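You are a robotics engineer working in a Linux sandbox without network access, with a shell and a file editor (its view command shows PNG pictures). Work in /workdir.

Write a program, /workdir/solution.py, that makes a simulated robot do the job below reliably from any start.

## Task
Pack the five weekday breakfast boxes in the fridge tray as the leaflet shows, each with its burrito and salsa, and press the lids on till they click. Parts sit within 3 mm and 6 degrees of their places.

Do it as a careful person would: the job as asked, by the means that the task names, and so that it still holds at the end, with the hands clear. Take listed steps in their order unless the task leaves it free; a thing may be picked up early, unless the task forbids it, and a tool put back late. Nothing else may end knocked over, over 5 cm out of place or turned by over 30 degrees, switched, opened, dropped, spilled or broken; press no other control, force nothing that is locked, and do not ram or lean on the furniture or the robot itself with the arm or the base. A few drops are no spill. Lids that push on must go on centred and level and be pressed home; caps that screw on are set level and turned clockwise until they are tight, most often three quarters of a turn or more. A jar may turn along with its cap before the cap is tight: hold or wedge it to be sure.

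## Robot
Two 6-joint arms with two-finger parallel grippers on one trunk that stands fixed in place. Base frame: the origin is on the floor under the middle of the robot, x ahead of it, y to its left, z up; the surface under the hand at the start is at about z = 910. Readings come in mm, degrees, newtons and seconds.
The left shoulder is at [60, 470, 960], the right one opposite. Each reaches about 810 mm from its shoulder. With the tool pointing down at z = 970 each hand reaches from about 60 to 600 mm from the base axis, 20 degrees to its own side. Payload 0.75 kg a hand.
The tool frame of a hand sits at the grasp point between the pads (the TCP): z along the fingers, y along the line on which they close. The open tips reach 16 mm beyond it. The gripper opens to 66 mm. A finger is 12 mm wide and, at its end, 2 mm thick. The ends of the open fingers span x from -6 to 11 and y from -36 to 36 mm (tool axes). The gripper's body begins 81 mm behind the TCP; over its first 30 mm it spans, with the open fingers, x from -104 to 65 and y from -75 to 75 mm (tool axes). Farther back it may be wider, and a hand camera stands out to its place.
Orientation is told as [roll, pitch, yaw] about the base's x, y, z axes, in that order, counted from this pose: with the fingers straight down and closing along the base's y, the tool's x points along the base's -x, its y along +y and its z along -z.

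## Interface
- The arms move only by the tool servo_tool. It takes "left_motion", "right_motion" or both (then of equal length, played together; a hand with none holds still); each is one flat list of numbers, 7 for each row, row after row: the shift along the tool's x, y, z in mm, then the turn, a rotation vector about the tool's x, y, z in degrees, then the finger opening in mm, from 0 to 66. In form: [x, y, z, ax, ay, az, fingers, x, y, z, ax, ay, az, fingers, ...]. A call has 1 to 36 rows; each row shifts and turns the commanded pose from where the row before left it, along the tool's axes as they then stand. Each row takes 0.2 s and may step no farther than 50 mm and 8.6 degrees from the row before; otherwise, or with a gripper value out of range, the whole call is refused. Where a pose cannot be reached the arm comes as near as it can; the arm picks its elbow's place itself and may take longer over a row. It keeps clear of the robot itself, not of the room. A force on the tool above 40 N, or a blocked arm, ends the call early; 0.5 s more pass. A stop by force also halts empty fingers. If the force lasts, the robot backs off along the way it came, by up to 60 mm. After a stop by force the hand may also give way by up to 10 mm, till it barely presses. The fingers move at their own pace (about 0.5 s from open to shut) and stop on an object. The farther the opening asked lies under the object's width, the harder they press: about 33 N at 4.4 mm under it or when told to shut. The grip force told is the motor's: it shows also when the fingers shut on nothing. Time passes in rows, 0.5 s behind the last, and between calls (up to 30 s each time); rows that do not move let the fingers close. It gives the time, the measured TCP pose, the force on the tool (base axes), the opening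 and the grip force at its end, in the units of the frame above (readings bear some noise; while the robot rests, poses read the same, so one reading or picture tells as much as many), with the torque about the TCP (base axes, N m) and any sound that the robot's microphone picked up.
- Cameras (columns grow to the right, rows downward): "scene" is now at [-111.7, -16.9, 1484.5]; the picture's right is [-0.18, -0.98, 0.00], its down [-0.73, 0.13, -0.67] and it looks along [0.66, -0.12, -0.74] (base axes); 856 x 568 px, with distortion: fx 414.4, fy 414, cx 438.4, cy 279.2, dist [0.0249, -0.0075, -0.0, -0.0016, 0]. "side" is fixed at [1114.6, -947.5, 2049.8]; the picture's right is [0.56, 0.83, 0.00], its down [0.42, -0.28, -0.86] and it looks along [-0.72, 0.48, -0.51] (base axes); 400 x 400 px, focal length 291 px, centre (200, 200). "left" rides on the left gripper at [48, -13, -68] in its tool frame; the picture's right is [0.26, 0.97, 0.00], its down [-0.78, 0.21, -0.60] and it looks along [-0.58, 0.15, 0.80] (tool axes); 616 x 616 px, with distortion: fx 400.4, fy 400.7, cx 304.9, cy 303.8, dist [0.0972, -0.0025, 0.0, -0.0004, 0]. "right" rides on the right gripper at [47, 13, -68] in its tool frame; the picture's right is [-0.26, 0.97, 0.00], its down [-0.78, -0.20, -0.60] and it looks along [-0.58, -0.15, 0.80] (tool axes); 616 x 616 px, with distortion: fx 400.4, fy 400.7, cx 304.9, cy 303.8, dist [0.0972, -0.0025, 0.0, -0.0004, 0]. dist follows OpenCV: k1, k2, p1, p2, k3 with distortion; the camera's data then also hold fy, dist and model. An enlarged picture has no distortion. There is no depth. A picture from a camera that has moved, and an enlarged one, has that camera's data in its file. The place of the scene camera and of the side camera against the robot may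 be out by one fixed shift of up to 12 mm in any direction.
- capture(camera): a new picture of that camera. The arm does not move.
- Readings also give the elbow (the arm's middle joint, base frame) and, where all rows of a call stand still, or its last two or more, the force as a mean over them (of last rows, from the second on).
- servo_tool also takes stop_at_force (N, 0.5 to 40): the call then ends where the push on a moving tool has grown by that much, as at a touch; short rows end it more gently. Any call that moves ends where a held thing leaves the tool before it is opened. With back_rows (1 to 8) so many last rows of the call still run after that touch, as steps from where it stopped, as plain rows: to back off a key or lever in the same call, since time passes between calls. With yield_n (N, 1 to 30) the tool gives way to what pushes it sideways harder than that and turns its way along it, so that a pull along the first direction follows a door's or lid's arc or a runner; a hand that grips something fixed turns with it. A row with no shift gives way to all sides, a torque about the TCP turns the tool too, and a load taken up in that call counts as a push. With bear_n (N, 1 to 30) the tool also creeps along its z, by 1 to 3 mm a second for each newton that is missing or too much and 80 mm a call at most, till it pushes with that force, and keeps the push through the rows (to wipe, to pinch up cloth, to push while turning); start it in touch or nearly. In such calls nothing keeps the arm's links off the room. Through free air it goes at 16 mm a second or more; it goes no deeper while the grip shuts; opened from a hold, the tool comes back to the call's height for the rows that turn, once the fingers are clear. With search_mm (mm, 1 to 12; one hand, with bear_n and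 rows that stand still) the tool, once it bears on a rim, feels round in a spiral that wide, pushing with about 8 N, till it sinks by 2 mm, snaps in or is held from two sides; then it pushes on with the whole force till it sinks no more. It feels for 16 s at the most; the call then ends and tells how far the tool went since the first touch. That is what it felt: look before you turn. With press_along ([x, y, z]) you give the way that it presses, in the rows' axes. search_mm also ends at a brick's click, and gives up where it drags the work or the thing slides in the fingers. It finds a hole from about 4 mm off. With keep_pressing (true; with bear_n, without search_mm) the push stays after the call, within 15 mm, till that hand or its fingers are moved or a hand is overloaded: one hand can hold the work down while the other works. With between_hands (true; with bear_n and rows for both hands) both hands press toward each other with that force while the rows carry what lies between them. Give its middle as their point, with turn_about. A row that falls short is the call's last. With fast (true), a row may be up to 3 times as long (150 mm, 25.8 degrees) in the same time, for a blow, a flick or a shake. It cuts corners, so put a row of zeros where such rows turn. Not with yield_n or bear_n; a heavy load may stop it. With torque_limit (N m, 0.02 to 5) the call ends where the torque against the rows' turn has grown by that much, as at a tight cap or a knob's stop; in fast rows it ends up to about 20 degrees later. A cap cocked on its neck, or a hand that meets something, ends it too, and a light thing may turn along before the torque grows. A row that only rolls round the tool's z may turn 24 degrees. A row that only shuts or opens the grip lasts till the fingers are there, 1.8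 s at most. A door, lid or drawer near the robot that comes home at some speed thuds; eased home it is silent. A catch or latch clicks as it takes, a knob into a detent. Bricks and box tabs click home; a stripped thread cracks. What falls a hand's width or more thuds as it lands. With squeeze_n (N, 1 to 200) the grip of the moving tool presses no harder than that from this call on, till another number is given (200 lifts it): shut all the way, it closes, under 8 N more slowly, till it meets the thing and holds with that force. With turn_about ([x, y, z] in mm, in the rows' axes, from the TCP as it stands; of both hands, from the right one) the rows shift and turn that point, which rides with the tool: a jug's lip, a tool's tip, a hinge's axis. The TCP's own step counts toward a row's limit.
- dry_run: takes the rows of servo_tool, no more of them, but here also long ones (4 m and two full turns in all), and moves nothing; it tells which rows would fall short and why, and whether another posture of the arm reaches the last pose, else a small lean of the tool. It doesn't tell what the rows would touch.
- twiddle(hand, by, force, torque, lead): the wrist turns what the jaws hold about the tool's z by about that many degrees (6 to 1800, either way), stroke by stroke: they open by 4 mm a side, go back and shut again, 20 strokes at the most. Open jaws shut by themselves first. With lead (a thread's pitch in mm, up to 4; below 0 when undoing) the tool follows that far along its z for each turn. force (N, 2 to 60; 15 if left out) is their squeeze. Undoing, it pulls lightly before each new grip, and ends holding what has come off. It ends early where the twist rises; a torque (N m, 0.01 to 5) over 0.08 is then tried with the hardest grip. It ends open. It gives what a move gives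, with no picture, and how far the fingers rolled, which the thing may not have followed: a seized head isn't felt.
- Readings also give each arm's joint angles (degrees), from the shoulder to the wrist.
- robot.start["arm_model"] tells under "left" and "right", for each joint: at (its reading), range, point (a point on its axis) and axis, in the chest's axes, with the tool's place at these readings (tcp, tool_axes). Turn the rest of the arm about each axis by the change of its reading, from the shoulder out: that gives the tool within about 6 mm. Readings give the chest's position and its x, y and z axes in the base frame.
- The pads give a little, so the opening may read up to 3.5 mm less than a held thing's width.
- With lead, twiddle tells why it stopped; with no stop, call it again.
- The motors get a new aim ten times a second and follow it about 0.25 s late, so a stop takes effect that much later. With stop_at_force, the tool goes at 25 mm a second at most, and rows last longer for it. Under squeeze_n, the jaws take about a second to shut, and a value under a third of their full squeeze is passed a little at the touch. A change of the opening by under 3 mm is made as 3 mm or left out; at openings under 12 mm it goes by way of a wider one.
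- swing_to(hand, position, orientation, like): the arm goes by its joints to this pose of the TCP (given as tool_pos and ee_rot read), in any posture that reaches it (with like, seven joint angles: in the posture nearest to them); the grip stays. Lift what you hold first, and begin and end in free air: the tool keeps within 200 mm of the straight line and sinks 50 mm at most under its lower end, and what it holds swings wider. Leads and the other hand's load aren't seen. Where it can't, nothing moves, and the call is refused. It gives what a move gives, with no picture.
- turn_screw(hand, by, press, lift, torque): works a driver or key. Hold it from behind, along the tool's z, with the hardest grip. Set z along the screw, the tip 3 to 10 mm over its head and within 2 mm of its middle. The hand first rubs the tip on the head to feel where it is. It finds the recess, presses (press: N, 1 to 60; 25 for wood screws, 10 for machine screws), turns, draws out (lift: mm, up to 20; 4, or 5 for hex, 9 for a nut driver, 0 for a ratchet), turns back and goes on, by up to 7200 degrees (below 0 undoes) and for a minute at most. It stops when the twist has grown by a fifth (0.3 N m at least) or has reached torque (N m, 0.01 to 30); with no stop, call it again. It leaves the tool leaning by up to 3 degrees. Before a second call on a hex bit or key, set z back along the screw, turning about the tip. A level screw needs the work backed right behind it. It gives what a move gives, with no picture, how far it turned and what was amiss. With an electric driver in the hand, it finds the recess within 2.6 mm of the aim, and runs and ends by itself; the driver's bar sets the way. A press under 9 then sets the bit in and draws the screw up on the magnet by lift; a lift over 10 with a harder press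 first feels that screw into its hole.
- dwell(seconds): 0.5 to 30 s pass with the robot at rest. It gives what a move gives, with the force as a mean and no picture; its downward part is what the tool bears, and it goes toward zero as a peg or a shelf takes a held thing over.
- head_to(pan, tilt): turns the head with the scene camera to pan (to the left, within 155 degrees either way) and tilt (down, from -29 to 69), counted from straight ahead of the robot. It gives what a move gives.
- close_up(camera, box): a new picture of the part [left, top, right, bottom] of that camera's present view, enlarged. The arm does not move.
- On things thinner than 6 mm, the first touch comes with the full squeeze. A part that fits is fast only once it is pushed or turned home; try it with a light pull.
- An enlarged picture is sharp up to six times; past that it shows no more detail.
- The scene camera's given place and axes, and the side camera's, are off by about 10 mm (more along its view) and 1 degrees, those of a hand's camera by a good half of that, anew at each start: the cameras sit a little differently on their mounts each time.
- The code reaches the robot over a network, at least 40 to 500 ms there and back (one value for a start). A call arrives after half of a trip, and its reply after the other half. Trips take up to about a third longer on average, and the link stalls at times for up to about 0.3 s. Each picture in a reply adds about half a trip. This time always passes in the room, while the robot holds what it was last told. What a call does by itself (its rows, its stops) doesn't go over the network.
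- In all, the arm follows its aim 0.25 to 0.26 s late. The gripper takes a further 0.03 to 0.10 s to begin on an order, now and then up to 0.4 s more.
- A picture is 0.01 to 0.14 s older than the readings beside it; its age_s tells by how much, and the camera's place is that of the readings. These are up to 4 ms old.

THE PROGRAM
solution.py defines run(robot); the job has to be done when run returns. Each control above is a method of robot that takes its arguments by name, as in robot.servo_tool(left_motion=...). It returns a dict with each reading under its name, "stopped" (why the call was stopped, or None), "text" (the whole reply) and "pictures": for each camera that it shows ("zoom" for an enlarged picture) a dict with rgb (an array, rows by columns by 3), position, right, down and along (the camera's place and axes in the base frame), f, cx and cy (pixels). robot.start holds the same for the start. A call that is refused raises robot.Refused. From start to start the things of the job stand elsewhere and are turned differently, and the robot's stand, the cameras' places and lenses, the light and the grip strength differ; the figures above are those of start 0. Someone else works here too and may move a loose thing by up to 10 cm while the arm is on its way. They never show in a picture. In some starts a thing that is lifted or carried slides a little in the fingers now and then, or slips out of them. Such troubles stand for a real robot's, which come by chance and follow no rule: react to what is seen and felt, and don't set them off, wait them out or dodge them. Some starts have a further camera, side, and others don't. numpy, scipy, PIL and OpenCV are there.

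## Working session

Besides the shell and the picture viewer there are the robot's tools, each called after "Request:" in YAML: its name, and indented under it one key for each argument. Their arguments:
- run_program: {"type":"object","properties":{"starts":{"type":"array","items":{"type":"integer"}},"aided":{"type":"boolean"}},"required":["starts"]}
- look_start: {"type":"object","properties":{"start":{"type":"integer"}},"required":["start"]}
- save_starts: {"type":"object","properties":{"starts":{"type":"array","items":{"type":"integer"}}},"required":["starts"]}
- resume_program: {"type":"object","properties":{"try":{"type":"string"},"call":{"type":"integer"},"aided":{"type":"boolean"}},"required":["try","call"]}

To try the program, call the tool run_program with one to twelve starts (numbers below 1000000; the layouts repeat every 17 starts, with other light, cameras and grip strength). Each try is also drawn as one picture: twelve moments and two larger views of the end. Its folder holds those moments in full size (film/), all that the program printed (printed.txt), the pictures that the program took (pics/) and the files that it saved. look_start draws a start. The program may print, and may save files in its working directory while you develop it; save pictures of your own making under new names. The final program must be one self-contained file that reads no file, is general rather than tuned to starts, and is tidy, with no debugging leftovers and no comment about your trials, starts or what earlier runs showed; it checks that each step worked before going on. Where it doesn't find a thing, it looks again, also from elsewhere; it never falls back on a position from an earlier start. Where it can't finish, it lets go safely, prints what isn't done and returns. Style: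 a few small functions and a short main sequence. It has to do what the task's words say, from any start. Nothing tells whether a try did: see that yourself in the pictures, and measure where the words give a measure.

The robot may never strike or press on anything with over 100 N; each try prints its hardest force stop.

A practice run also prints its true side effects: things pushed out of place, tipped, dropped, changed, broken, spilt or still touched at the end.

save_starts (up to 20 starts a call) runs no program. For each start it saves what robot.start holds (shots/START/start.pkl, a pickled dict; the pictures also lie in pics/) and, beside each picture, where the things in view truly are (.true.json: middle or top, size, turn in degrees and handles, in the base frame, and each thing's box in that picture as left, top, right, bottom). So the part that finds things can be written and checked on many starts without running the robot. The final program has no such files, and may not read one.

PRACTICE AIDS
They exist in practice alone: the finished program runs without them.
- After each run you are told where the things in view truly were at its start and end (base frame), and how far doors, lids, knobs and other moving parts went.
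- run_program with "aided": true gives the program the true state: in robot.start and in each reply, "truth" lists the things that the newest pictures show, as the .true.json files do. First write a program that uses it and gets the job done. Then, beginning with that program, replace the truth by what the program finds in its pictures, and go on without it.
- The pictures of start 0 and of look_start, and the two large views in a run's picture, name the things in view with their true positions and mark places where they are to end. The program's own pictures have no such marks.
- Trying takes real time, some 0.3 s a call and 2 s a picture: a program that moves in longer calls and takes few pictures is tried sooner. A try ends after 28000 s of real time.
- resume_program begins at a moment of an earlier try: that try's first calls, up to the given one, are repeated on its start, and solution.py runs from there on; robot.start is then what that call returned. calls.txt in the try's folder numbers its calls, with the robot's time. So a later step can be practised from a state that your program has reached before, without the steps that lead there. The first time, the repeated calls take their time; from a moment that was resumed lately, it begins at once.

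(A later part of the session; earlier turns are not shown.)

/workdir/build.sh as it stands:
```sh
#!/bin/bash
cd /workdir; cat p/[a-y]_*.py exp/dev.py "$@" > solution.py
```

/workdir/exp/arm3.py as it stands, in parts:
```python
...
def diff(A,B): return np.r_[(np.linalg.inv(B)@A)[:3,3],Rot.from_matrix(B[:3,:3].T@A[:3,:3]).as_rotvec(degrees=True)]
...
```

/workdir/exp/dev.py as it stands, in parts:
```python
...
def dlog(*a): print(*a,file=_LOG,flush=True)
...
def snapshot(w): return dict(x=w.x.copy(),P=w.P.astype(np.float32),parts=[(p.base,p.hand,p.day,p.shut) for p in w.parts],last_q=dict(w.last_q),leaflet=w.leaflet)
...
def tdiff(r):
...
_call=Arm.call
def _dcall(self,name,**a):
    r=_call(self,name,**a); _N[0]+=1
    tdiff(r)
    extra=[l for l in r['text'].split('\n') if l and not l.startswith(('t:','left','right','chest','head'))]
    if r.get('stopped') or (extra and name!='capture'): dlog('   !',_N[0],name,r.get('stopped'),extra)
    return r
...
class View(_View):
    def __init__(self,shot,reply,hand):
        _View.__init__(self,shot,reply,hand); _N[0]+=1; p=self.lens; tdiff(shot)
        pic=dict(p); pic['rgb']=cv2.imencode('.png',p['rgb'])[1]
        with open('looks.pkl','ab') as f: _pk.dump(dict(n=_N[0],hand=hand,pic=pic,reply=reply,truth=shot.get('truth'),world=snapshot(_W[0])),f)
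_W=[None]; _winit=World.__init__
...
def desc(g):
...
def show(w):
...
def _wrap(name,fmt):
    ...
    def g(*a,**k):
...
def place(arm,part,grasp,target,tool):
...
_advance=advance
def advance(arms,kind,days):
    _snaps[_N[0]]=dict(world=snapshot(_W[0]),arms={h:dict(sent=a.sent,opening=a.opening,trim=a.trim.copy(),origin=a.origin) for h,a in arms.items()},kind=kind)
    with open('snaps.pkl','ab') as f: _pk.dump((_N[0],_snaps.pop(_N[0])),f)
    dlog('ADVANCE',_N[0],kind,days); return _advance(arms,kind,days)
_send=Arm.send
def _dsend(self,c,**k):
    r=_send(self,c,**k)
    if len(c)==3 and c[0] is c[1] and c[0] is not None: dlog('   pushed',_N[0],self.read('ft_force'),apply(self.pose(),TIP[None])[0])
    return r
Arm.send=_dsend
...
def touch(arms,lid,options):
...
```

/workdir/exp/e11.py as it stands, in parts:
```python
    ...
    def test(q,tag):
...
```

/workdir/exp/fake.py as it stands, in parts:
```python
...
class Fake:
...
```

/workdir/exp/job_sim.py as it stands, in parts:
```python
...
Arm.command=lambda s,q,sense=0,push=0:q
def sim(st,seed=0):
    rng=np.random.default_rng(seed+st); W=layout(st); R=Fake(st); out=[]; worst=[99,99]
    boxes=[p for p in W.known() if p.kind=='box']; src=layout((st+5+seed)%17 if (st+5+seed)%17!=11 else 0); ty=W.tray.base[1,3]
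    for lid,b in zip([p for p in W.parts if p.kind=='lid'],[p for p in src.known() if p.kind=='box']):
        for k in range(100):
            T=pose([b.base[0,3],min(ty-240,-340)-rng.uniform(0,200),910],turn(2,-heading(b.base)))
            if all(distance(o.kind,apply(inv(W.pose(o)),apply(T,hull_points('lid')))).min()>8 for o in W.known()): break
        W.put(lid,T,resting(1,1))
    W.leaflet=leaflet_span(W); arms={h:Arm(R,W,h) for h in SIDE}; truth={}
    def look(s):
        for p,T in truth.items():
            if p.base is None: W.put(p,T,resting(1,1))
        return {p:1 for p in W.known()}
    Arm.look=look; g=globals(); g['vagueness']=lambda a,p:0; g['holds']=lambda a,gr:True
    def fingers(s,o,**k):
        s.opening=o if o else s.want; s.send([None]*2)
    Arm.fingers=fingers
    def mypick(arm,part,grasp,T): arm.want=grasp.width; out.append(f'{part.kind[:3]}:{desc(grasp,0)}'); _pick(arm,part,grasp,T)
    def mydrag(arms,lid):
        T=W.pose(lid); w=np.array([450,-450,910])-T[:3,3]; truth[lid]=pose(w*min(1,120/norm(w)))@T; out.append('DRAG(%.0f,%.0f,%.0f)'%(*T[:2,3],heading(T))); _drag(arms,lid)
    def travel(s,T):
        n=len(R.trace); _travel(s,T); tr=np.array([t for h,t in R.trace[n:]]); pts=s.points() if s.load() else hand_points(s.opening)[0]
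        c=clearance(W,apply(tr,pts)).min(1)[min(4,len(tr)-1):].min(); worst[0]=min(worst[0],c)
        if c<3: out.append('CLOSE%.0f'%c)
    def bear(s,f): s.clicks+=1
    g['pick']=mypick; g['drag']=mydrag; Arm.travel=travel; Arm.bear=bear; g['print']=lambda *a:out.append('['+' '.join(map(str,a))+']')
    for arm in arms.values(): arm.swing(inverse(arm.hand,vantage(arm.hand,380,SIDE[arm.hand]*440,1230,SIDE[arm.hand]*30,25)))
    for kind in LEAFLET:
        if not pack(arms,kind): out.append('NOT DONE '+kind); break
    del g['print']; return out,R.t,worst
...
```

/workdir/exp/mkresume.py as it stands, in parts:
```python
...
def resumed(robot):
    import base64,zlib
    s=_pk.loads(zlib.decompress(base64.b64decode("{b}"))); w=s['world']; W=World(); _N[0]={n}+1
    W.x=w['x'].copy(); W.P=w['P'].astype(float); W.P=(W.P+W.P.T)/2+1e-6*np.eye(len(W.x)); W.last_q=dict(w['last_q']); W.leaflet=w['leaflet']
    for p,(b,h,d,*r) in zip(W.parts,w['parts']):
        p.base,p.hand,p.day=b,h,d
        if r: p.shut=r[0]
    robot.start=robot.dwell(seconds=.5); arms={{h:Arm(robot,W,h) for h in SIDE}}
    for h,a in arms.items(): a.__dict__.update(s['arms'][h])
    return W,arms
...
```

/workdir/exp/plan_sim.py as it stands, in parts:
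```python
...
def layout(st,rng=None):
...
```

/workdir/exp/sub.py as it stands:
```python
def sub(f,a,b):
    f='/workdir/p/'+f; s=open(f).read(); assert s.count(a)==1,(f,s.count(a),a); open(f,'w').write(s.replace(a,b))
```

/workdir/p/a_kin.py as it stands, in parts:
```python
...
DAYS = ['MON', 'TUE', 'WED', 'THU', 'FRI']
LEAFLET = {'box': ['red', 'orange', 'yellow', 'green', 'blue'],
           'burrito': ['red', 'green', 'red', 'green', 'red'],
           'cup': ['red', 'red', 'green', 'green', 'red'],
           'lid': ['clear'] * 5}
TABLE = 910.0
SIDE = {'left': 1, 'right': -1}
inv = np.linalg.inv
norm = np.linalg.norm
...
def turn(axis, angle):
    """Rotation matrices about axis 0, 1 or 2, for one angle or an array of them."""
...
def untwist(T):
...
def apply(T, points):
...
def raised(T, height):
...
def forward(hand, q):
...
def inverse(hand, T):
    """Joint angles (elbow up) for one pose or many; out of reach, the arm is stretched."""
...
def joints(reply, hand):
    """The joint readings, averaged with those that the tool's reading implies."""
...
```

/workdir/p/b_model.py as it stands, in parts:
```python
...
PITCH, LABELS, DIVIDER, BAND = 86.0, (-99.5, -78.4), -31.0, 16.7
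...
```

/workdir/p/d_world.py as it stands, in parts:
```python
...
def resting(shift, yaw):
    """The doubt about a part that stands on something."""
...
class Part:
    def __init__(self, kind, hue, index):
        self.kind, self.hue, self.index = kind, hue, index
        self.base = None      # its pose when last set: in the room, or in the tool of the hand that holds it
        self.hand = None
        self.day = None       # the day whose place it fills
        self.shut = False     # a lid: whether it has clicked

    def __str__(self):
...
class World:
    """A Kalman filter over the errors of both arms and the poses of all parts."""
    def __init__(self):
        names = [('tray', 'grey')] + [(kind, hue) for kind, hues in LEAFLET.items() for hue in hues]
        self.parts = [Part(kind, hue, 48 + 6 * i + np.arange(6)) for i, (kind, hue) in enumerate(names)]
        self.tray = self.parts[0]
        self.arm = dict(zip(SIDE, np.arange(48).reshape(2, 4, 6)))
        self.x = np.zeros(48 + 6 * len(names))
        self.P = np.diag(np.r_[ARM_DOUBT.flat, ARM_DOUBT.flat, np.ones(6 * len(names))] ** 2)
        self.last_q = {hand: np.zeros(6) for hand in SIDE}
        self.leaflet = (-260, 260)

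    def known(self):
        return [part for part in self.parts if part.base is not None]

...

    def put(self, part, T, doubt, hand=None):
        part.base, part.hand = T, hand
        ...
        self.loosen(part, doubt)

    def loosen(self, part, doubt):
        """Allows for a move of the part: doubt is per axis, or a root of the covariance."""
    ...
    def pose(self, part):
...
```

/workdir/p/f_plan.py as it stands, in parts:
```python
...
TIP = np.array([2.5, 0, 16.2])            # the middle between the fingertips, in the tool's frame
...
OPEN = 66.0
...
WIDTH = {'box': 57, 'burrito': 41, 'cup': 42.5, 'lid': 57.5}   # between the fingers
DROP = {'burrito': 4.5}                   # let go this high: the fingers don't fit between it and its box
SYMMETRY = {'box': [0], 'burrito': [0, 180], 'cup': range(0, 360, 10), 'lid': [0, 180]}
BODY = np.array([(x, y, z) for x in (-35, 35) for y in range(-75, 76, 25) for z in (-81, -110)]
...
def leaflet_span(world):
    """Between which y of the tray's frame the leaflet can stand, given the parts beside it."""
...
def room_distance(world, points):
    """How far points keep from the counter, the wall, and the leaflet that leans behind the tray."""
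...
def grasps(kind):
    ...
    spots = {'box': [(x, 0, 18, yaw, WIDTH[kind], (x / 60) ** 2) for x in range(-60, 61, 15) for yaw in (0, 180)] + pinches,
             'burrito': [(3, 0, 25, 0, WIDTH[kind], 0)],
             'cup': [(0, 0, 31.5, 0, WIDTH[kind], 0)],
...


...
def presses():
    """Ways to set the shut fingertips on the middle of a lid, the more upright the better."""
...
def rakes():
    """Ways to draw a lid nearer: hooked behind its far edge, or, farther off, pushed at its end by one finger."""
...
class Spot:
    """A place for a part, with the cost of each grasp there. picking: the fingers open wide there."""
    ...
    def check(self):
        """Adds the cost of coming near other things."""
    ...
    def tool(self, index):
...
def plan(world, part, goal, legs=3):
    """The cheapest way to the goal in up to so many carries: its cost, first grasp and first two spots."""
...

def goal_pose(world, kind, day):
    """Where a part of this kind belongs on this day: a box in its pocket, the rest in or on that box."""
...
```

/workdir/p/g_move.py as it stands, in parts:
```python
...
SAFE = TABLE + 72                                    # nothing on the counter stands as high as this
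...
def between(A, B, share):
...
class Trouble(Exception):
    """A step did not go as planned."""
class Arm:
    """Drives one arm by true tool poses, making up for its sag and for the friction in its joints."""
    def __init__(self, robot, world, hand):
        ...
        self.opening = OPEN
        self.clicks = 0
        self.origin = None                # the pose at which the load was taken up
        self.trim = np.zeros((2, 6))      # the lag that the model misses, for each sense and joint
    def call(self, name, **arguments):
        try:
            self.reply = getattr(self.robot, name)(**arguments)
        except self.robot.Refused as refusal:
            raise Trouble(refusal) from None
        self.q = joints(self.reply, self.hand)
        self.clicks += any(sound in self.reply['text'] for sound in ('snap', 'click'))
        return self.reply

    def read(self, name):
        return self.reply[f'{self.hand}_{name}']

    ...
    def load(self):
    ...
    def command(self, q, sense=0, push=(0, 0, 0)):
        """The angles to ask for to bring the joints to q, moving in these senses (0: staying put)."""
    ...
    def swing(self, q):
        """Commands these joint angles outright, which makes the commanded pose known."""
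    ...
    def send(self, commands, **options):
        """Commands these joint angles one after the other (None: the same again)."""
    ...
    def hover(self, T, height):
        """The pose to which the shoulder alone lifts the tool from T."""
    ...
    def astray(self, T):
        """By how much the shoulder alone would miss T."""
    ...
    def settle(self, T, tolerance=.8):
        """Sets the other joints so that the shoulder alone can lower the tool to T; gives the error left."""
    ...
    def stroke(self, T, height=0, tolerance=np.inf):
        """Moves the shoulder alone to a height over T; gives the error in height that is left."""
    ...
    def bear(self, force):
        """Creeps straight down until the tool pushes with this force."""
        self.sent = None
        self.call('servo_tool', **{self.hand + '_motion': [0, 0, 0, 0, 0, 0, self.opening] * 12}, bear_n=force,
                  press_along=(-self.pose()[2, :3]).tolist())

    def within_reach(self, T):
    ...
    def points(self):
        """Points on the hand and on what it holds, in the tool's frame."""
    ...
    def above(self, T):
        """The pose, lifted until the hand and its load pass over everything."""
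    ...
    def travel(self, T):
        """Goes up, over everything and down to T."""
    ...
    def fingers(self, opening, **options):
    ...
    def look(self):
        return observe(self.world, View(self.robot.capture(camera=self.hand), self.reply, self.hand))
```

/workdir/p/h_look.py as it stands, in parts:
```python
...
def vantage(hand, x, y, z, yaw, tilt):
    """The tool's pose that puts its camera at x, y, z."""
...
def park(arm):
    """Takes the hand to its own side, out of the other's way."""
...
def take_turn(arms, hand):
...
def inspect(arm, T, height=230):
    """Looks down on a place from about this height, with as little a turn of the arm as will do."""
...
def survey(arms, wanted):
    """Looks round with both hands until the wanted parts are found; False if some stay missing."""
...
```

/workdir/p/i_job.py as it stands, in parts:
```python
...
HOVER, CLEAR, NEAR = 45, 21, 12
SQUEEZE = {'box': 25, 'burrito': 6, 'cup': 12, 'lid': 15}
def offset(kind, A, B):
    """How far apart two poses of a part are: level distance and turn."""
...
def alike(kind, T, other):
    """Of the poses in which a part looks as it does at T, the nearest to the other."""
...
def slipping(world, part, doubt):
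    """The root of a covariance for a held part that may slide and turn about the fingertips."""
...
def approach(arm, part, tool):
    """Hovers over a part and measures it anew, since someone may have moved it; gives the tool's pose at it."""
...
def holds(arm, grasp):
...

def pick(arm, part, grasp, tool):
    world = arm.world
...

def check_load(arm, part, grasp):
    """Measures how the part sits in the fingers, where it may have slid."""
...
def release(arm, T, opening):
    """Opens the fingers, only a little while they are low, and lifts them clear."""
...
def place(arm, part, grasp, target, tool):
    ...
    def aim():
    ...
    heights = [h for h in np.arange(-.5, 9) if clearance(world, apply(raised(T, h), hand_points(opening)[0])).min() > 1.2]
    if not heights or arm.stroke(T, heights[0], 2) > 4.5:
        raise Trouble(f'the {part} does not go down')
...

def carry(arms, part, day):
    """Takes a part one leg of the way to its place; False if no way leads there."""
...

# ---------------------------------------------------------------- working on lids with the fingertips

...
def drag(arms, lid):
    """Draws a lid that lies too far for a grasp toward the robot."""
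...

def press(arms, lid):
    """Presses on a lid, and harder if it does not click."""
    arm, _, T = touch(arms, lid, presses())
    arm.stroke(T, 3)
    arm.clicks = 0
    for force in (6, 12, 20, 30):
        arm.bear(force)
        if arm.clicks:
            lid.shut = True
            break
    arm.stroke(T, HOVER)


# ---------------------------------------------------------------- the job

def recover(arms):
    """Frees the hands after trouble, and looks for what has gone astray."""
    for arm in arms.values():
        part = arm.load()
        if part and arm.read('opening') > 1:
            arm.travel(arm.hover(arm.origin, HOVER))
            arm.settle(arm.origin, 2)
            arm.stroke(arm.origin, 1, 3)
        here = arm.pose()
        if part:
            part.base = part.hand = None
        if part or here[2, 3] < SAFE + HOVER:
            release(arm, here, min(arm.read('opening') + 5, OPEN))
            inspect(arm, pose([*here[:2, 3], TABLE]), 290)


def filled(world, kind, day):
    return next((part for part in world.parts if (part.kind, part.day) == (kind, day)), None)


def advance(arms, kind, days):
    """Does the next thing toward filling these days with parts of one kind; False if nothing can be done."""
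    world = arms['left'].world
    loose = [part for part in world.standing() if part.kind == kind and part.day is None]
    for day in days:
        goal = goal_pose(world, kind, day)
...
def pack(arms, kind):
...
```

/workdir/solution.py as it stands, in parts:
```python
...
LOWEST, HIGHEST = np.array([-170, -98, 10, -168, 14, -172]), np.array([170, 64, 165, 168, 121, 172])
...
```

```bash
cd /workdir
cat > exp/ed1.py <<'E'
exec(open('/workdir/exp/sub.py').read())
sub('d_world.py',"""        self.shut = False     # a lid: whether it has clicked
""","""        self.tries = 0        # how often it was set in its place, or sought, in vain
""")
sub('d_world.py',"""        self.leaflet = (-260, 260)

""","""        self.leaflet = (-260, 260)
        self.clicks = 0

""")
sub('d_world.py',"""    def put(self, part, T, doubt, hand=None):""","""    def filled(self, kind, day):
        return next((part for part in self.parts if (part.kind, part.day) == (kind, day)), None)

    def put(self, part, T, doubt, hand=None):""")
sub('f_plan.py',"""             'burrito': [(3, 0, 25, 0, WIDTH[kind], 0)],""","""             'burrito': [(3, 0, 25, 0, WIDTH[kind], 0), (3, 0, 31, 0, WIDTH[kind] - 2, 6)],""")
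s=open('/workdir/p/f_plan.py').read(); i=s.index('def goal_pose')
s=s[:i]+'''def seats(world, kind, day):
    """Where a part belongs on this day, going by the tray's pocket and by the box that stands in it."""
    pocket = world.pose(world.tray) @ pose([8.3, (2 - day) * PITCH, 6])
    box = pocket if kind == 'box' else world.pose(world.filled('box', day))
    return [T @ pose(SEAT[kind]) for T in (box if kind == 'lid' else pocket, box)]


def goal_pose(world, kind, day):
    return between(*seats(world, kind, day), .5)


'''
open('/workdir/p/f_plan.py','w').write(s)
sub('f_plan.py',"""SYMMETRY = {""","""SEAT = {'box': (0, 0, 0), 'burrito': (25.5, 0, 2.5), 'cup': (-56.5, 0, 2.5), 'lid': (0, 0, 26.5)}   # in a box
SYMMETRY = {""")
sub('g_move.py',"""        self.clicks = 0
""","")
sub('g_move.py',"""        try:
            self.reply = getattr(self.robot, name)(**arguments)
        except self.robot.Refused as refusal:
            raise Trouble(refusal) from None
        self.q = joints(self.reply, self.hand)
        self.clicks += any(sound in self.reply['text'] for sound in ('snap', 'click'))
        return self.reply
""","""        try:
            reply = getattr(self.robot, name)(**arguments)
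        except self.robot.Refused as refusal:
            raise Trouble(refusal) from None
        self.world.clicks += any(sound in reply['text'] for sound in ('snap', 'click'))
        if name != 'capture':
            self.reply, self.q = reply, joints(reply, self.hand)
        return reply
""")
sub('g_move.py',"""        \"\"\"Creeps straight down until the tool pushes with this force.\"\"\"
        self.sent = None
        self.call('servo_tool', **{self.hand + '_motion': [0, 0, 0, 0, 0, 0, self.opening] * 12}, bear_n=force,
                  press_along=(-self.pose()[2, :3]).tolist())
""","""        \"\"\"Pushes straight down on what the tool touches, swelling to this force and fading again.\"\"\"
        light, full = [self.command(self.q, 0, (0, 0, -push)) for push in (force / 2, force)]
        self.send([light, full] + [None] * 4 + [light, self.command(self.q)])
""")
sub('g_move.py',"self.robot.capture(camera=self.hand)","self.call('capture', camera=self.hand)")

s=open('/workdir/p/i_job.py').read()
i=s.index('def pick('); j=s.index('def check_load')
s=s[:i]+'''def seize(arm, part, grasp, T):
    """Lowers the open fingers from just above the tool pose T, and closes them on the part."""
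    world = arm.world
    arm.settle(T, 1.5)
    for attempt in range(3):
        arm.stroke(T, CLEAR)
        arm.settle(T, 1)
        if abs(arm.stroke(T, 0, 1.2)) < 4 and arm.astray(T) < 3:
            break
    else:
        raise Trouble(f'the fingers did not get down at the {part}')
    arm.fingers(0, squeeze_n=SQUEEZE[part.kind] if grasp.width > 10 else 200)
    world.put(part, inv(arm.pose()) @ world.pose(part), np.zeros(6), arm.hand)
    world.loosen(part, slipping(world, part, [.7, 1.5, .7, 1.5, 1.5, 1.5]))


def pick(arm, part, grasp, tool):
    arm.opening = grasp.opening
    T = approach(arm, part, tool)
    seize(arm, part, grasp, T)
    arm.origin = arm.pose()
    if not holds(arm, grasp):
        raise Trouble(f'the fingers missed the {part}')
    arm.stroke(T, HOVER)
    check_load(arm, part, grasp)


'''+s[j:]
i=s.index('def carry('); j=s.index('# ---------------------------------------------------------------- working on lids')
s=s[:i]+s[j:]
i=s.index('def press(')
s=s[:i]+'''def press(arms, lid):
    """Presses on a lid, and harder if it does not click."""
    arm, _, T = touch(arms, lid, presses())
    arm.stroke(T, 0)
    for force in (8, 15, 25):
        if not arm.world.clicks:
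            arm.bear(force)
    arm.stroke(T, HOVER)


def shut(arms, lid, grasp, tool):
    """Presses a lid home; one that won't click is taken off again, to be set on anew."""
    world = arms['left'].world
    if not world.clicks:
        press(arms, lid)
    if not world.clicks:
        arm, T = take_turn(arms, grasp.hand), alike('lid', world.pose(lid), tool @ inv(grasp.T)) @ grasp.T
        arm.opening = grasp.opening
        arm.travel(arm.hover(T, HOVER))
        seize(arm, lid, grasp, raised(T, 1.5))
        arm.stroke(T, HOVER)
        raise Trouble('a lid did not click')


# ---------------------------------------------------------------- the job

def accept(world, part, day):
    """Counts a part as packed if it sits well; the more often it didn't, the less strict the test."""
    limits = np.array([2, 3.5]) + .25 * part.tries
    if part.base is not None and all((offset(part.kind, world.pose(part), T) < limits).all()
                                     for T in seats(world, part.kind, day)):
        part.day = day
    else:
        part.tries += 1


def review(arm, tool, day):
    """Measures a day's box from where this hand will bring the lid; tells if its contents still sit well."""
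    world = arm.world
    contents = [world.filled(kind, day) for kind in ('burrito', 'cup')]
    arm.opening = OPEN
    arm.travel(arm.hover(tool, 90))
    world.loosen(world.filled('box', day), resting(1.5, 1))
    for part in contents:
        world.loosen(part, resting(1.5, 1.5))
        part.day, part.tries = None, part.tries + 1
    arm.look()
    for part in contents:
        accept(world, part, day)
    return all(part.day == day for part in contents)


def carry(arms, part, day):
    """Takes a part one leg of the way to its place; False if no way leads there."""
    world = arms['left'].world
    goal = goal_pose(world, part.kind, day)
    cost, grasp, start, spot = plan(world, part, goal)
    if cost == np.inf:
        return False
    arm, index, last = take_turn(arms, grasp.hand), start.options.index(grasp), spot.T is goal
    if last and part.kind == 'lid' and not review(arm, spot.tool(index), day):
        return True
    grasp.cost += 3       # stays if the carry fails, so that the next try differs
    pick(arm, part, grasp, start.tool(index))
    world.clicks = 0
    place(arm, part, grasp, lambda: goal_pose(world, part.kind, day) if last else spot.T, spot.tool(index))
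    if last and part.kind == 'lid':
        part.day = day
        shut(arms, part, grasp, spot.tool(index))
    elif last:
        accept(world, part, day)
    grasp.cost -= 3
    return True


def fill(arms, kind, days):
    """Does the next thing toward filling these days with parts of one kind; False if nothing can be done."""
    world = arms['left'].world
    wanted = [part for part in world.parts if part.kind == kind and part.day is None and part.tries < 8
              and part.hue in [LEAFLET[kind][day] for day in days]]
    loose = [part for part in wanted if part.base is not None]
    for day in days:
        goal = goal_pose(world, kind, day)
        for part in sorted(loose, key=lambda part: norm((world.pose(part) - goal)[:3, 3])):
            if part.hue == LEAFLET[kind][day] and carry(arms, part, day):
                return True
    if kind == 'lid' and loose:
        drag(arms, min(loose, key=lambda part: world.pose(part)[0, 3]))
        return True
    for part in wanted:
        if part.base is None:
            part.tries += 4 * (not survey(arms, [part]))
            return True
    return False


def advance(arms):
    """Does the next thing in the leaflet's order; False if nothing is left that can be done."""
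    world, ready = arms['left'].world, range(4, -1, -1)
    for kind in LEAFLET:
        days = [day for day in ready if not world.filled(kind, day)]
        if days and fill(arms, kind, days):
            return True
        ready = [day for day in ready if day not in days]
    return False


def recover(arms):
    """Frees the hands after trouble, and looks for what has gone astray."""
    for arm in arms.values():
        part = arm.load()
        if part and arm.read('opening') > 1:
            arm.travel(arm.hover(arm.origin, HOVER))
            arm.settle(arm.origin, 2)
            arm.stroke(arm.origin, 1, 3)
        here = arm.pose()
        if part:
            part.base = part.hand = part.day = None
        if part or here[2, 3] < SAFE + HOVER:
            release(arm, here, min(arm.read('opening') + 5, OPEN))
            inspect(arm, pose([*here[:2, 3], TABLE]), 290)


def look_round(arms):
    for arm in arms.values():
        arm.swing(inverse(arm.hand, vantage(arm.hand, 380, SIDE[arm.hand] * 440, 1230, SIDE[arm.hand] * 30, 25)))
        arm.look()
    survey(arms, arm.world.parts)
    if arm.world.tray.base is not None:
        arm.world.leaflet = leaflet_span(arm.world)
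    return arm.world.tray.base is None


def stand_clear(arms):
    recover(arms)
    for arm in arms.values():
        park(arm)


def persist(arms, step, rounds):
    """Repeats a step for as long as it tells of more to do, and recovers from trouble on the way."""
    troubled = False
    for _ in range(rounds):
        try:
            if troubled:
                recover(arms)
            troubled = False
            if not step(arms):
                return
        except Trouble as trouble:
            print('Trying again:', trouble)
            troubled = True


def run(robot):
    world = World()
    arms = {hand: Arm(robot, world, hand) for hand in SIDE}
    persist(arms, look_round, 3)
    if world.tray.base is not None:
        persist(arms, advance, 90)
    persist(arms, stand_clear, 4)
    missing = [f'{DAYS[day]} {kind}' for kind in LEAFLET for day in range(5) if not world.filled(kind, day)]
    print('Not done: ' + ', '.join(missing) if missing else 'All five boxes are packed and their lids have clicked.')
'''
open('/workdir/p/i_job.py','w').write(s)
E
python3 exp/ed1.py; grep -n "shut\b" p/*.py exp/dev.py | head; sed -n 1,12p exp/plan_sim.py; cat exp/fake.py
```

```text
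p/f_plan.py:103:    """Ways to set the shut fingertips on the middle of a lid, the more upright the better."""
p/i_job.py:176:def shut(arms, lid, grasp, tool):
p/i_job.py:234:        shut(arms, part, grasp, spot.tool(index))
exp/dev.py:7:def snapshot(w): return dict(x=w.x.copy(),P=w.P.astype(np.float32),parts=[(p.base,p.hand,p.day,p.shut) for p in w.parts],last_q=dict(w.last_q),leaflet=w.leaflet)
exec(open('/workdir/exp/base.py').read())
def layout(st,rng=None):
    th=[]
    for s in (st,st+17,st+34,st+51,st+68):
        for f in glob.glob(f'/workdir/shots/{s}/pics/*.true.json'):
            tj=json.load(open(f)); th+=tj if isinstance(tj,list) else tj['things']
    U=[]; W=World()
    for t in th:
        if all(norm(np.subtract(t['centre'],u['centre']))>38 for u in U): U.append(t)
    P=lambda t:pose([*t['centre'][:2],910],turn(2,t['yaw']+90))
    W.put(W.tray,P([t for t in U if 'tray' in t['name']][0]),resting(1,1))
    def fill(kind,hues,ts):
# kinematic stand-in for the robot, to catch errors in motion code
class Fake:
    class Refused(Exception): pass
    def __init__(s,st=0):
        s.start=pickle.load(open(f'/workdir/shots/{st}/start.pkl','rb')); s.T={h:forward(h,joints(s.start,h)) for h in SIDE}; s.t=0; s.op={h:66. for h in SIDE}; s.trace=[]
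    def reply(s):
        r=dict(t=s.t,stopped=None,text='',pictures={})
        for h in SIDE:
            q=inverse(h,s.T[h]); T=forward(h,q); r[h+'_joint angles']=np.insert(q,2,0); r[h+'_tool_pos']=T[:3,3]; r[h+'_opening']=s.op[h]; r[h+'_grip_force']=0
            r[h+'_ee_rot']=Rotation.from_matrix(T[:3,:3]@DOWN).as_euler('xyz',degrees=True)
        return r
    def swing_to(s,hand,position,orientation,like): s.T[hand]=pose(position,Rotation.from_euler('xyz',orientation,degrees=True).as_matrix()@DOWN); s.t+=2; return s.reply()
    def servo_tool(s,left_motion=None,right_motion=None,**k):
        h='left' if left_motion else 'right'; rows=np.reshape(left_motion or right_motion,(-1,7)); assert len(rows)<=36
        for r in rows:
            assert norm(r[:3])<=50 and norm(r[3:6])<=8.6; q0=inverse(h,s.T[h]); s.T[h]=s.T[h]@twist(r[:6]); s.op[h]=r[6]; q=inverse(h,s.T[h])
            if abs(q-q0).max()>25 or abs(q[5])>175 or norm(wrist(h,s.T[h]))>605.5: print('  bad row',h,q0,q)
            s.trace.append((h,s.T[h]))
        s.t+=.2*len(rows)+.6; return s.reply()
```

```bash
cd /workdir && cat > exp/ed2.py <<'E'
exec(open('/workdir/exp/sub.py').read())
sub('i_job.py',"""    if not world.clicks:
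        press(arms, lid)
    if not world.clicks:
        arm, T""","""    if not world.clicks:
        persist(arms, lambda arms: press(arms, lid), 3)
    if not world.clicks:
        lid.day = None
        arm, T""")
sub('i_job.py',"""    if not heights or arm.stroke(T, heights[0], 2) > 4.5:""","""    if not heights or (arm.stroke(T, heights[0], 2) > 4.5 and not world.clicks):""")
s=open('/workdir/exp/dev.py').read()
s=s.replace("p.shut) for p","p.tries) for p")
s=s.replace("""    r=_call(self,name,**a); _N[0]+=1
    tdiff(r)
""","""    r=_call(self,name,**a); _N[0]+=1
    tdiff(r)
""").replace("_View.__init__(self,shot,reply,hand); _N[0]+=1; p=self.lens; tdiff(shot)","_View.__init__(self,shot,reply,hand); p=self.lens")
s=s.replace("""def advance(arms,kind,days):""","def advance(arms):").replace(",kind=kind)",")").replace("dlog('ADVANCE',_N[0],kind,days); return _advance(arms,kind,days)","dlog('ADVANCE',_N[0]); return _advance(arms)")
s=s.replace("""    r=_send(self,c,**k)
    if len(c)==3 and c[0] is c[1] and c[0] is not None: dlog('   pushed',_N[0],self.read('ft_force'),apply(self.pose(),TIP[None])[0])
    return r""","    return _send(self,c,**k)")
s+='''_accept=accept
def accept(world,part,day):
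    _accept(world,part,day)
    dlog('   ACCEPT' if part.day==day else '   REJECT',part,day,*([untwist(inv(T)@alike(part.kind,world.pose(part),T))[[0,1,2,5]] for T in seats(world,part.kind,day)] if part.base is not None else []))
_wrap('review',lambda arm,T,day:day); _wrap('shut',lambda arms,lid,g,T:f'{lid.day} clicks {_W[0].clicks}')
_print=print
def print(*a): dlog('PRINT',_N[0],*a); _print(*a)
def finale(robot):
    show(_W[0]); T=[]
    for c in ('scene','side','left','right'):
        try: T+=robot.capture(camera=c).get('truth') or []
        except robot.Refused: pass
    _pk.dump(dict(world=snapshot(_W[0]),truth=T,start=robot.start.get('truth'),t=robot.dwell(seconds=.5)['t']),open('end.pkl','wb'))
_run=run
def run(robot):
    try: _run(robot)
    finally: finale(robot)
'''
open('/workdir/exp/dev.py','w').write(s)
s=open('/workdir/exp/mkresume.py').read().replace("p.shut=r[0]","p.tries=int(r[0])"); open('/workdir/exp/mkresume.py','w').write(s)
s=open('/workdir/exp/job_sim.py').read()
s=s.replace("def bear(s,f): s.clicks+=1","def bear(s,f): s.world.clicks+=1")
s=s.replace("""    for kind in LEAFLET:
        if not pack(arms,kind): out.append('NOT DONE '+kind); break
""","""    persist(arms,advance,90); persist(arms,stand_clear,3); out+=['NOT DONE '+str(p) for p in W.parts[1:] if p.day is None]
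""")
open('/workdir/exp/job_sim.py','w').write(s)
E
python3 exp/ed2.py; cat > exp/r3.py <<'E'
def run(robot):
    world,arms=resumed(robot)
    try: persist(arms,advance,90); persist(arms,stand_clear,4)
    finally: finale(robot)
E
(python3 exp/job_sim.py 0 0 1 2 3 4 5 6 7 > /tmp/a.txt 2>&1 &) ; python3 exp/job_sim.py 0 8 9 10 12 13 14 15 16 2>&1 | cut -c1-420; sleep 15; cut -c1-420 /tmp/a.txt
```

```text
8 box:L30/41 box:R-30/35 box:Lp-81/41 box:Lp81/41 box:L-60/35 box:Lp-81/28 box:L0/28 bur:R3/28 bur:R3/46 bur:L3/46 bur:L3/35 bur:L3/28 cup:R0/35 CLOSE3 cup:R0/35 cup:L0/35 cup:L0/35 cup:L0/51 lid:R-30/28 lid:R-30/35 lid:R-60/51 lid:R-30/41 lid:L-30/28 DRAG(795,-404,-103) lid:R-30/46 lid:L-30/28 T=1122 clear 3 cpu 32
9 box:L0/35 box:R-45/46 box:L45/35 box:R-15/41 box:Lp81/35 box:Lp-81/51 box:L-60/35 box:L-15/35 bur:R3/20 bur:R3/28 bur:R3/41 bur:L3/28 bur:L3/55 bur:L3/41 cup:R0/28 cup:R0/28 cup:R0/35 cup:R0/35 cup:R0/51 lid:R-30/28 lid:R-30/28 lid:R-30/41 lid:R-30/46 lid:R-30/28 lid:L-30/35 T=1034 clear 4 cpu 35
10 box:L-15/41 box:R-30/35 box:L15/35 box:R-30/35 box:Lp81/35 box:R-15/35 box:L-45/35 box:L0/35 bur:R3/20 bur:R3/28 bur:R3/41 bur:L3/20 bur:L3/51 bur:L3/35 cup:R0/28 cup:R0/28 cup:R0/35 cup:R0/35 cup:R0/51 lid:R-30/28 lid:R-30/28 lid:R-30/35 DRAG(675,-382,109) lid:R-30/46 DRAG(812,-506,77) [Trying again: the right arm has no clear way] [Trying again: the right arm has no clear way] [Trying again: the right arm has no
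12 box:L30/35 box:R-30/35 box:Lp-81/41 box:Lp81/41 box:L-30/35 box:L0/35 box:L0/28 bur:R3/28 bur:R3/46 bur:L3/46 bur:L3/35 bur:L3/28 cup:R0/35 cup:R0/35 cup:R0/41 cup:L0/35 cup:L0/46 lid:R-30/28 lid:R-30/35 lid:R-60/46 lid:R-30/35 lid:L-30/28 DRAG(734,-378,-99) lid:R-30/28 lid:L-30/28 T=1078 clear 3 cpu 38
13 box:L15/35 box:R-45/41 box:Lp-81/41 box:Lp81/41 box:L-15/35 box:Lp-81/20 box:L0/28 bur:R3/28 bur:R3/46 bur:L3/41 bur:L3/28 bur:L3/28 cup:R0/35 cup:R0/35 cup:R0/41 cup:L0/51 cup:R0/28 cup:L0/28 lid:R-45/35 lid:R-30/41 lid:R-60/51 lid:R-30/28 lid:L-30/28 DRAG(705,-511,-104) lid:R-30/28 lid:L-30/28 T=1131 clear 4 cpu 38
14 box:L-15/41 box:R-30/35 box:L15/35 box:R-30/35 box:Lp-81/46 box:L-45/35 box:L0/35 bur:R3/20 bur:R3/28 bur:R3/35 bur:L3/51 bur:L3/35 cup:R0/28 cup:R0/28 cup:R0/35 cup:R0/35 cup:R0/51 lid:R45/28 lid:R-30/28 lid:R-30/35 lid:R-30/46 CLOSE2 lid:R-30/28 lid:L-30/35 T=983 clear 2 cpu 30
15 box:L-15/35 box:R-45/41 box:L30/35 box:R-45/35 box:Lp81/41 box:Lp-81/55 box:Lp-81/51 box:L-60/35 box:L-15/35 bur:R3/28 bur:R3/28 bur:R3/41 bur:L3/28 bur:L3/55 bur:L3/41 cup:R0/28 cup:R0/28 cup:R0/35 cup:R0/35 cup:R0/51 lid:R-30/28 lid:R-30/28 lid:R-30/35 lid:R-45/46 DRAG(767,-409,-35) CLOSE-2 lid:R-30/28 lid:L-30/35 T=1046 clear -2 cpu 48
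16 box:L15/35 box:R-30/35 box:L30/41 box:R-15/35 box:L-45/35 box:Rp-31/41 box:L-45/35 box:L0/35 bur:R3/20 bur:R3/28 bur:R3/41 bur:L3/55 bur:L3/35 cup:R0/28 cup:R0/28 CLOSE3 cup:R0/35 cup:R0/35 cup:R0/51 lid:R60/41 lid:R-60/46 lid:R-30/35 lid:R-45/46 lid:R-30/28 lid:L-30/35 T=1022 clear 3 cpu 37
0 box:L-15/41 box:R-30/35 box:L30/35 box:R-30/35 box:Lp81/41 box:R-15/35 box:L-45/35 box:L0/35 bur:R3/10 bur:R3/28 bur:R3/41 bur:L3/51 bur:L3/35 cup:R0/28 cup:R0/28 cup:R0/35 cup:R0/35 cup:R0/51 lid:R-30/28 lid:R-30/28 lid:R-30/35 lid:R-45/46 DRAG(773,-348,136) lid:R-30/20 lid:L-30/35 T=1076 clear 4 cpu 29
1 box:L-15/35 box:R-45/35 box:Lp-81/41 box:Lp-56/41 box:Lp-31/35 box:L0/28 bur:R3/28 bur:R3/41 bur:L3/55 bur:L3/35 bur:L3/28 cup:R0/28 cup:R0/35 cup:R0/41 cup:L0/35 cup:L0/55 CLOSE2 lid:R-30/28 lid:R-45/46 lid:R-60/46 lid:R-30/28 lid:L-30/28 DRAG(725,-530,-97) lid:R-30/28 lid:L-30/28 T=966 clear 2 cpu 33
2 box:L-15/35 box:R-45/41 box:L30/35 box:R-30/35 box:Lp81/35 box:Lp-81/51 box:L-60/35 box:L0/35 bur:R3/28 bur:R3/28 bur:R3/35 bur:L3/55 bur:L3/41 cup:R0/28 cup:R0/28 cup:R0/35 cup:R0/35 cup:R0/46 lid:R-30/28 lid:R45/35 lid:R-30/35 lid:R-30/46 lid:R-45/46 lid:L-30/35 T=1002 clear 3 cpu 30
3 box:L15/35 box:R-30/41 box:L15/35 box:R-30/35 box:Lp-81/41 box:L-45/35 box:L0/35 bur:R3/20 bur:R3/28 bur:R3/41 bur:L3/55 bur:L3/35 cup:R0/28 cup:R0/28 cup:R0/35 cup:R0/35 cup:R0/51 lid:R-30/28 lid:R-30/28 lid:R-30/35 lid:R-45/46 DRAG(790,-359,-119) lid:R-30/35 lid:L-30/35 T=973 clear 4 cpu 38
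4 box:L30/41 box:R-15/35 box:L15/35 box:R-30/35 box:L60/51 CLOSE-2 box:R-15/35 box:L30/51 box:L0/35 bur:R3/20 bur:R3/28 bur:R3/41 bur:L3/55 bur:L3/35 cup:R0/28 cup:R0/28 cup:R0/35 cup:R0/35 cup:R0/51 lid:R-30/28 lid:R-30/28 lid:R-30/35 lid:R-45/46 lid:R-30/41 lid:L-30/35 T=1043 clear -2 cpu 32
5 box:L15/28 box:R-45/41 box:L30/35 box:R-15/35 box:Lp81/41 box:Lp-81/41 box:L-30/35 box:L0/35 bur:R3/28 bur:R3/28 bur:R3/46 bur:L3/41 bur:L3/35 cup:R0/28 cup:R0/28 cup:R0/35 cup:R0/41 cup:R0/51 lid:R-30/28 lid:R-30/28 lid:R-30/35 lid:R-60/46 DRAG(714,-443,-98) lid:R-30/28 lid:L-30/28 T=981 clear 4 cpu 41
6 box:L15/41 box:R-30/35 box:L30/35 box:R-30/35 box:L45/46 box:R-15/35 box:Lp-81/41 box:L0/35 bur:R3/20 bur:R3/28 bur:R3/35 bur:L3/20 bur:L3/55 bur:L3/41 cup:R0/28 cup:R0/28 cup:R0/35 cup:R0/35 cup:R0/46 lid:R45/35 lid:R-30/28 lid:R-30/35 lid:R-30/46 DRAG(734,-475,-99) lid:R-30/28 lid:L-30/35 T=1046 clear 4 cpu 31
7 box:L30/35 box:R-30/35 box:L30/35 box:R-30/35 box:L-60/35 box:Rp-31/35 box:L-60/35 box:L-15/35 bur:R3/28 bur:R3/28 bur:R3/35 bur:L3/55 bur:L3/41 cup:R0/28 cup:R0/28 CLOSE3 cup:R0/35 cup:R0/35 cup:R0/46 lid:R-30/28 lid:R-30/28 lid:R-30/28 lid:R-30/46 lid:R-30/28 lid:L-30/35 T=950 clear 3 cpu 30
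```

```bash
cd /workdir && tail -n 22 p/i_job.py && cat > exp/t_far.py <<'E'
src=open('/workdir/exp/job_sim.py').read().split("def sim(")[0]; exec(src)
W=layout(10); R=Fake(10); arms={h:Arm(R,W,h) for h in SIDE}; W.leaflet=leaflet_span(W)
for p in W.parts[1:]: p.base=None
lid=W.parts[-1]
for arm in arms.values(): arm.swing(inverse(arm.hand,vantage(arm.hand,380,SIDE[arm.hand]*440,1230,SIDE[arm.hand]*30,25)))
for x,y,a in [(812,-506,77),(830,-450,90),(815,-400,100),(790,-450,90),(800,-500,60),(780,-450,10)]:
    W.put(lid,pose([x,y,910],turn(2,a)),resting(1,1)); o=rakes()
    spot=Spot(W,lid,W.pose(lid),o,False).check(); c=spot.costs.min(0)+[g.cost for g in o]; i=c.argmin(); T=spot.tool(i); arm=arms['right']
    print((x,y,a),np.isfinite(c).sum(),c[i],o[i].way,desc(o[i],0),W.aim('right',T),apply(T,TIP[None]))
    for name,f in (('hover',lambda:arm.travel(arm.hover(T,HOVER))),('inspect',lambda:inspect(arm,W.pose(lid),200)),('hover',lambda:arm.travel(arm.hover(T,HOVER))),('park',lambda:park(arm))):
        try: f()
        except Trouble as e: print('  ',name,e,room_distance(W,apply(arm.hover(T,HOVER),arm.points())).min())
E
python3 exp/t_far.py
```

```text
    troubled = False
    for _ in range(rounds):
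        try:
            if troubled:
                recover(arms)
            troubled = False
            if not step(arms):
                return
        except Trouble as trouble:
            print('Trying again:', trouble)
            troubled = True


def run(robot):
    world = World()
    arms = {hand: Arm(robot, world, hand) for hand in SIDE}
    persist(arms, look_round, 3)
    if world.tray.base is not None:
        persist(arms, advance, 90)
    persist(arms, stand_clear, 4)
    missing = [f'{DAYS[day]} {kind}' for kind in LEAFLET for day in range(5) if not world.filled(kind, day)]
    print('Not done: ' + ', '.join(missing) if missing else 'All five boxes are packed and their lids have clicked.')
(812, -506, 77) 13 17.341063999559026 (0, -90, 0) Rp58/-62 [ -5.64  62.41  27.96 -13.71  28.52  15.57] [[ 835.39 -570.93  940.3 ]]Traceback (most recent call last):
  File "/workdir/exp/t_far.py", line 11, in <module>
    try: f()
         ~^^
  File "/workdir/exp/t_far.py", line 10, in <lambda>
    for name,f in (('hover',lambda:arm.travel(arm.hover(T,HOVER))),('inspect',lambda:inspect(arm,W.pose(lid),200)),('hover',lambda:arm.travel(arm.hover(T,HOVER))),('park',lambda:park(arm))):
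                                                                                     ~~~~~~~^^^^^^^^^^^^^^^^^^^^^
  File "/workdir/p/h_look.py", line 50, in inspect
    return arm.look()
           ~~~~~~~~^^
  File "/workdir/p/g_move.py", line 233, in look
    return observe(self.world, View(self.call('capture', camera=self.hand), self.reply, self.hand))
                                    ~~~~~~~~~^^^^^^^^^^^^^^^^^^^^^^^^^^^^^
  File "/workdir/p/g_move.py", line 58, in call
    reply = getattr(self.robot, name)(**arguments)
            ~~~~~~~^^^^^^^^^^^^^^^^^^
AttributeError: 'Fake' object has no attribute 'capture'
```

```bash
cd /workdir && sed -i 's/^lid=W.parts\[-1\]/lid=W.parts[-1]; Arm.look=lambda s:{}/' exp/t_far.py && python3 exp/t_far.py
```

```text
(812, -506, 77) 13 17.341063999559026 (0, -90, 0) Rp58/-62 [ -5.64  62.41  27.96 -13.71  28.52  15.57] [[ 835.39 -570.93  940.3 ]]
(830, -450, 90) 8 23.26688667373817 (-50, -42, 0) R62/-60 [-4.29 54.76 41.69  9.2  23.89 17.43] [[ 822.   -512.    940.52]]
(815, -400, 100) 7 23.063669344497 (-50, -42, 0) R62/-60 [-2.58 54.   43.17 25.77 25.71 -1.87] [[ 817.89 -462.45  940.52]]
(790, -450, 90) 23 12.561294712263614 (0, -90, 0) Rp58/-62 [-3.72 58.49 36.07  8.19 23.7  -9.25] [[ 834.4  -508.    938.15]]
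(800, -500, 60) 40 10.384796142102893 (0, -90, 0) Rp58/-55 [-7.11 55.72 37.63 -4.5  31.76  5.48] [[ 809.45 -572.43  935.96]]
(780, -450, 10) 33 7.927519455153095 (0, -90, 0) Rp58/-45 [  6.5   47.06  49.39 -38.36  55.73  60.71] [[ 730.59 -503.8   932.32]]
```

```bash
cd /workdir && cat > exp/t_far2.py <<'E'
src=open('/workdir/exp/job_sim.py').read().split("for st in map")[0]; exec(src)
_t=_travel
def _travel(s,T):
    try: _t(s,T)
    except Trouble:
        import traceback; traceback.print_stack(limit=4)
        A,B=s.above(s.pose()),s.above(T); sys.stdout.write(str((s.q,s.world.aim(s.hand,A),s.world.aim(s.hand,B),s.world.aim(s.hand,T),T[:3,3],s.world.leaflet,room_distance(s.world,apply(np.array([A,B]),s.points())).min(1)))+'\n'); raise SystemExit
sim(10,0)
E
python3 exp/t_far2.py
```

```text
(array([ -4.29,  33.45,  76.17, -57.53,   9.12,  61.31]), array([ -4.29,  32.06,  74.25, -43.27,  11.25,  46.83]), array([ -3.78,  39.51,  42.17,  15.95,  45.23, 160.61]), array([ -3.78,  39.51,  42.17,  15.95,  45.23, 160.61]), array([ 753.94, -476.79, 1082.14]), (np.float64(-207.16804020663085), np.float64(235.77173036660776)), array([72.  , 92.69]))  File "/workdir/p/i_job.py", line 163, in drag
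    inspect(arm, pose(way / 2) @ start, 250)
  File "/workdir/p/h_look.py", line 49, in inspect
    arm.travel(tools[cost.argmin()])
  File "<string>", line 26, in travel
  File "/workdir/exp/t_far2.py", line 6, in _travel
    import traceback; traceback.print_stack(limit=4)
```

```bash
cd /workdir && python3 - <<'E'
exec(open('/workdir/exp/sub.py').read())
sub('g_move.py',"""            if ((q > LOWEST - 2.5) & (q < HIGHEST + 2.5)).all() and abs(np.diff(q, axis=0)).max() < 35 \\
""","""            excess = np.maximum(LOWEST - q, q - HIGHEST).clip(0)
            if (excess < excess[0] + 2.5).all() and abs(np.diff(q, axis=0)).max() < 35 \\
""")
E
python3 exp/job_sim.py 0 10 | cut -c300-900; ./build.sh; python3 -c "import ast;ast.parse(open('solution.py').read())"
```

```text
,-487,77) lid:R-30/28 lid:L-30/35 T=1162 clear 4 cpu 26
```

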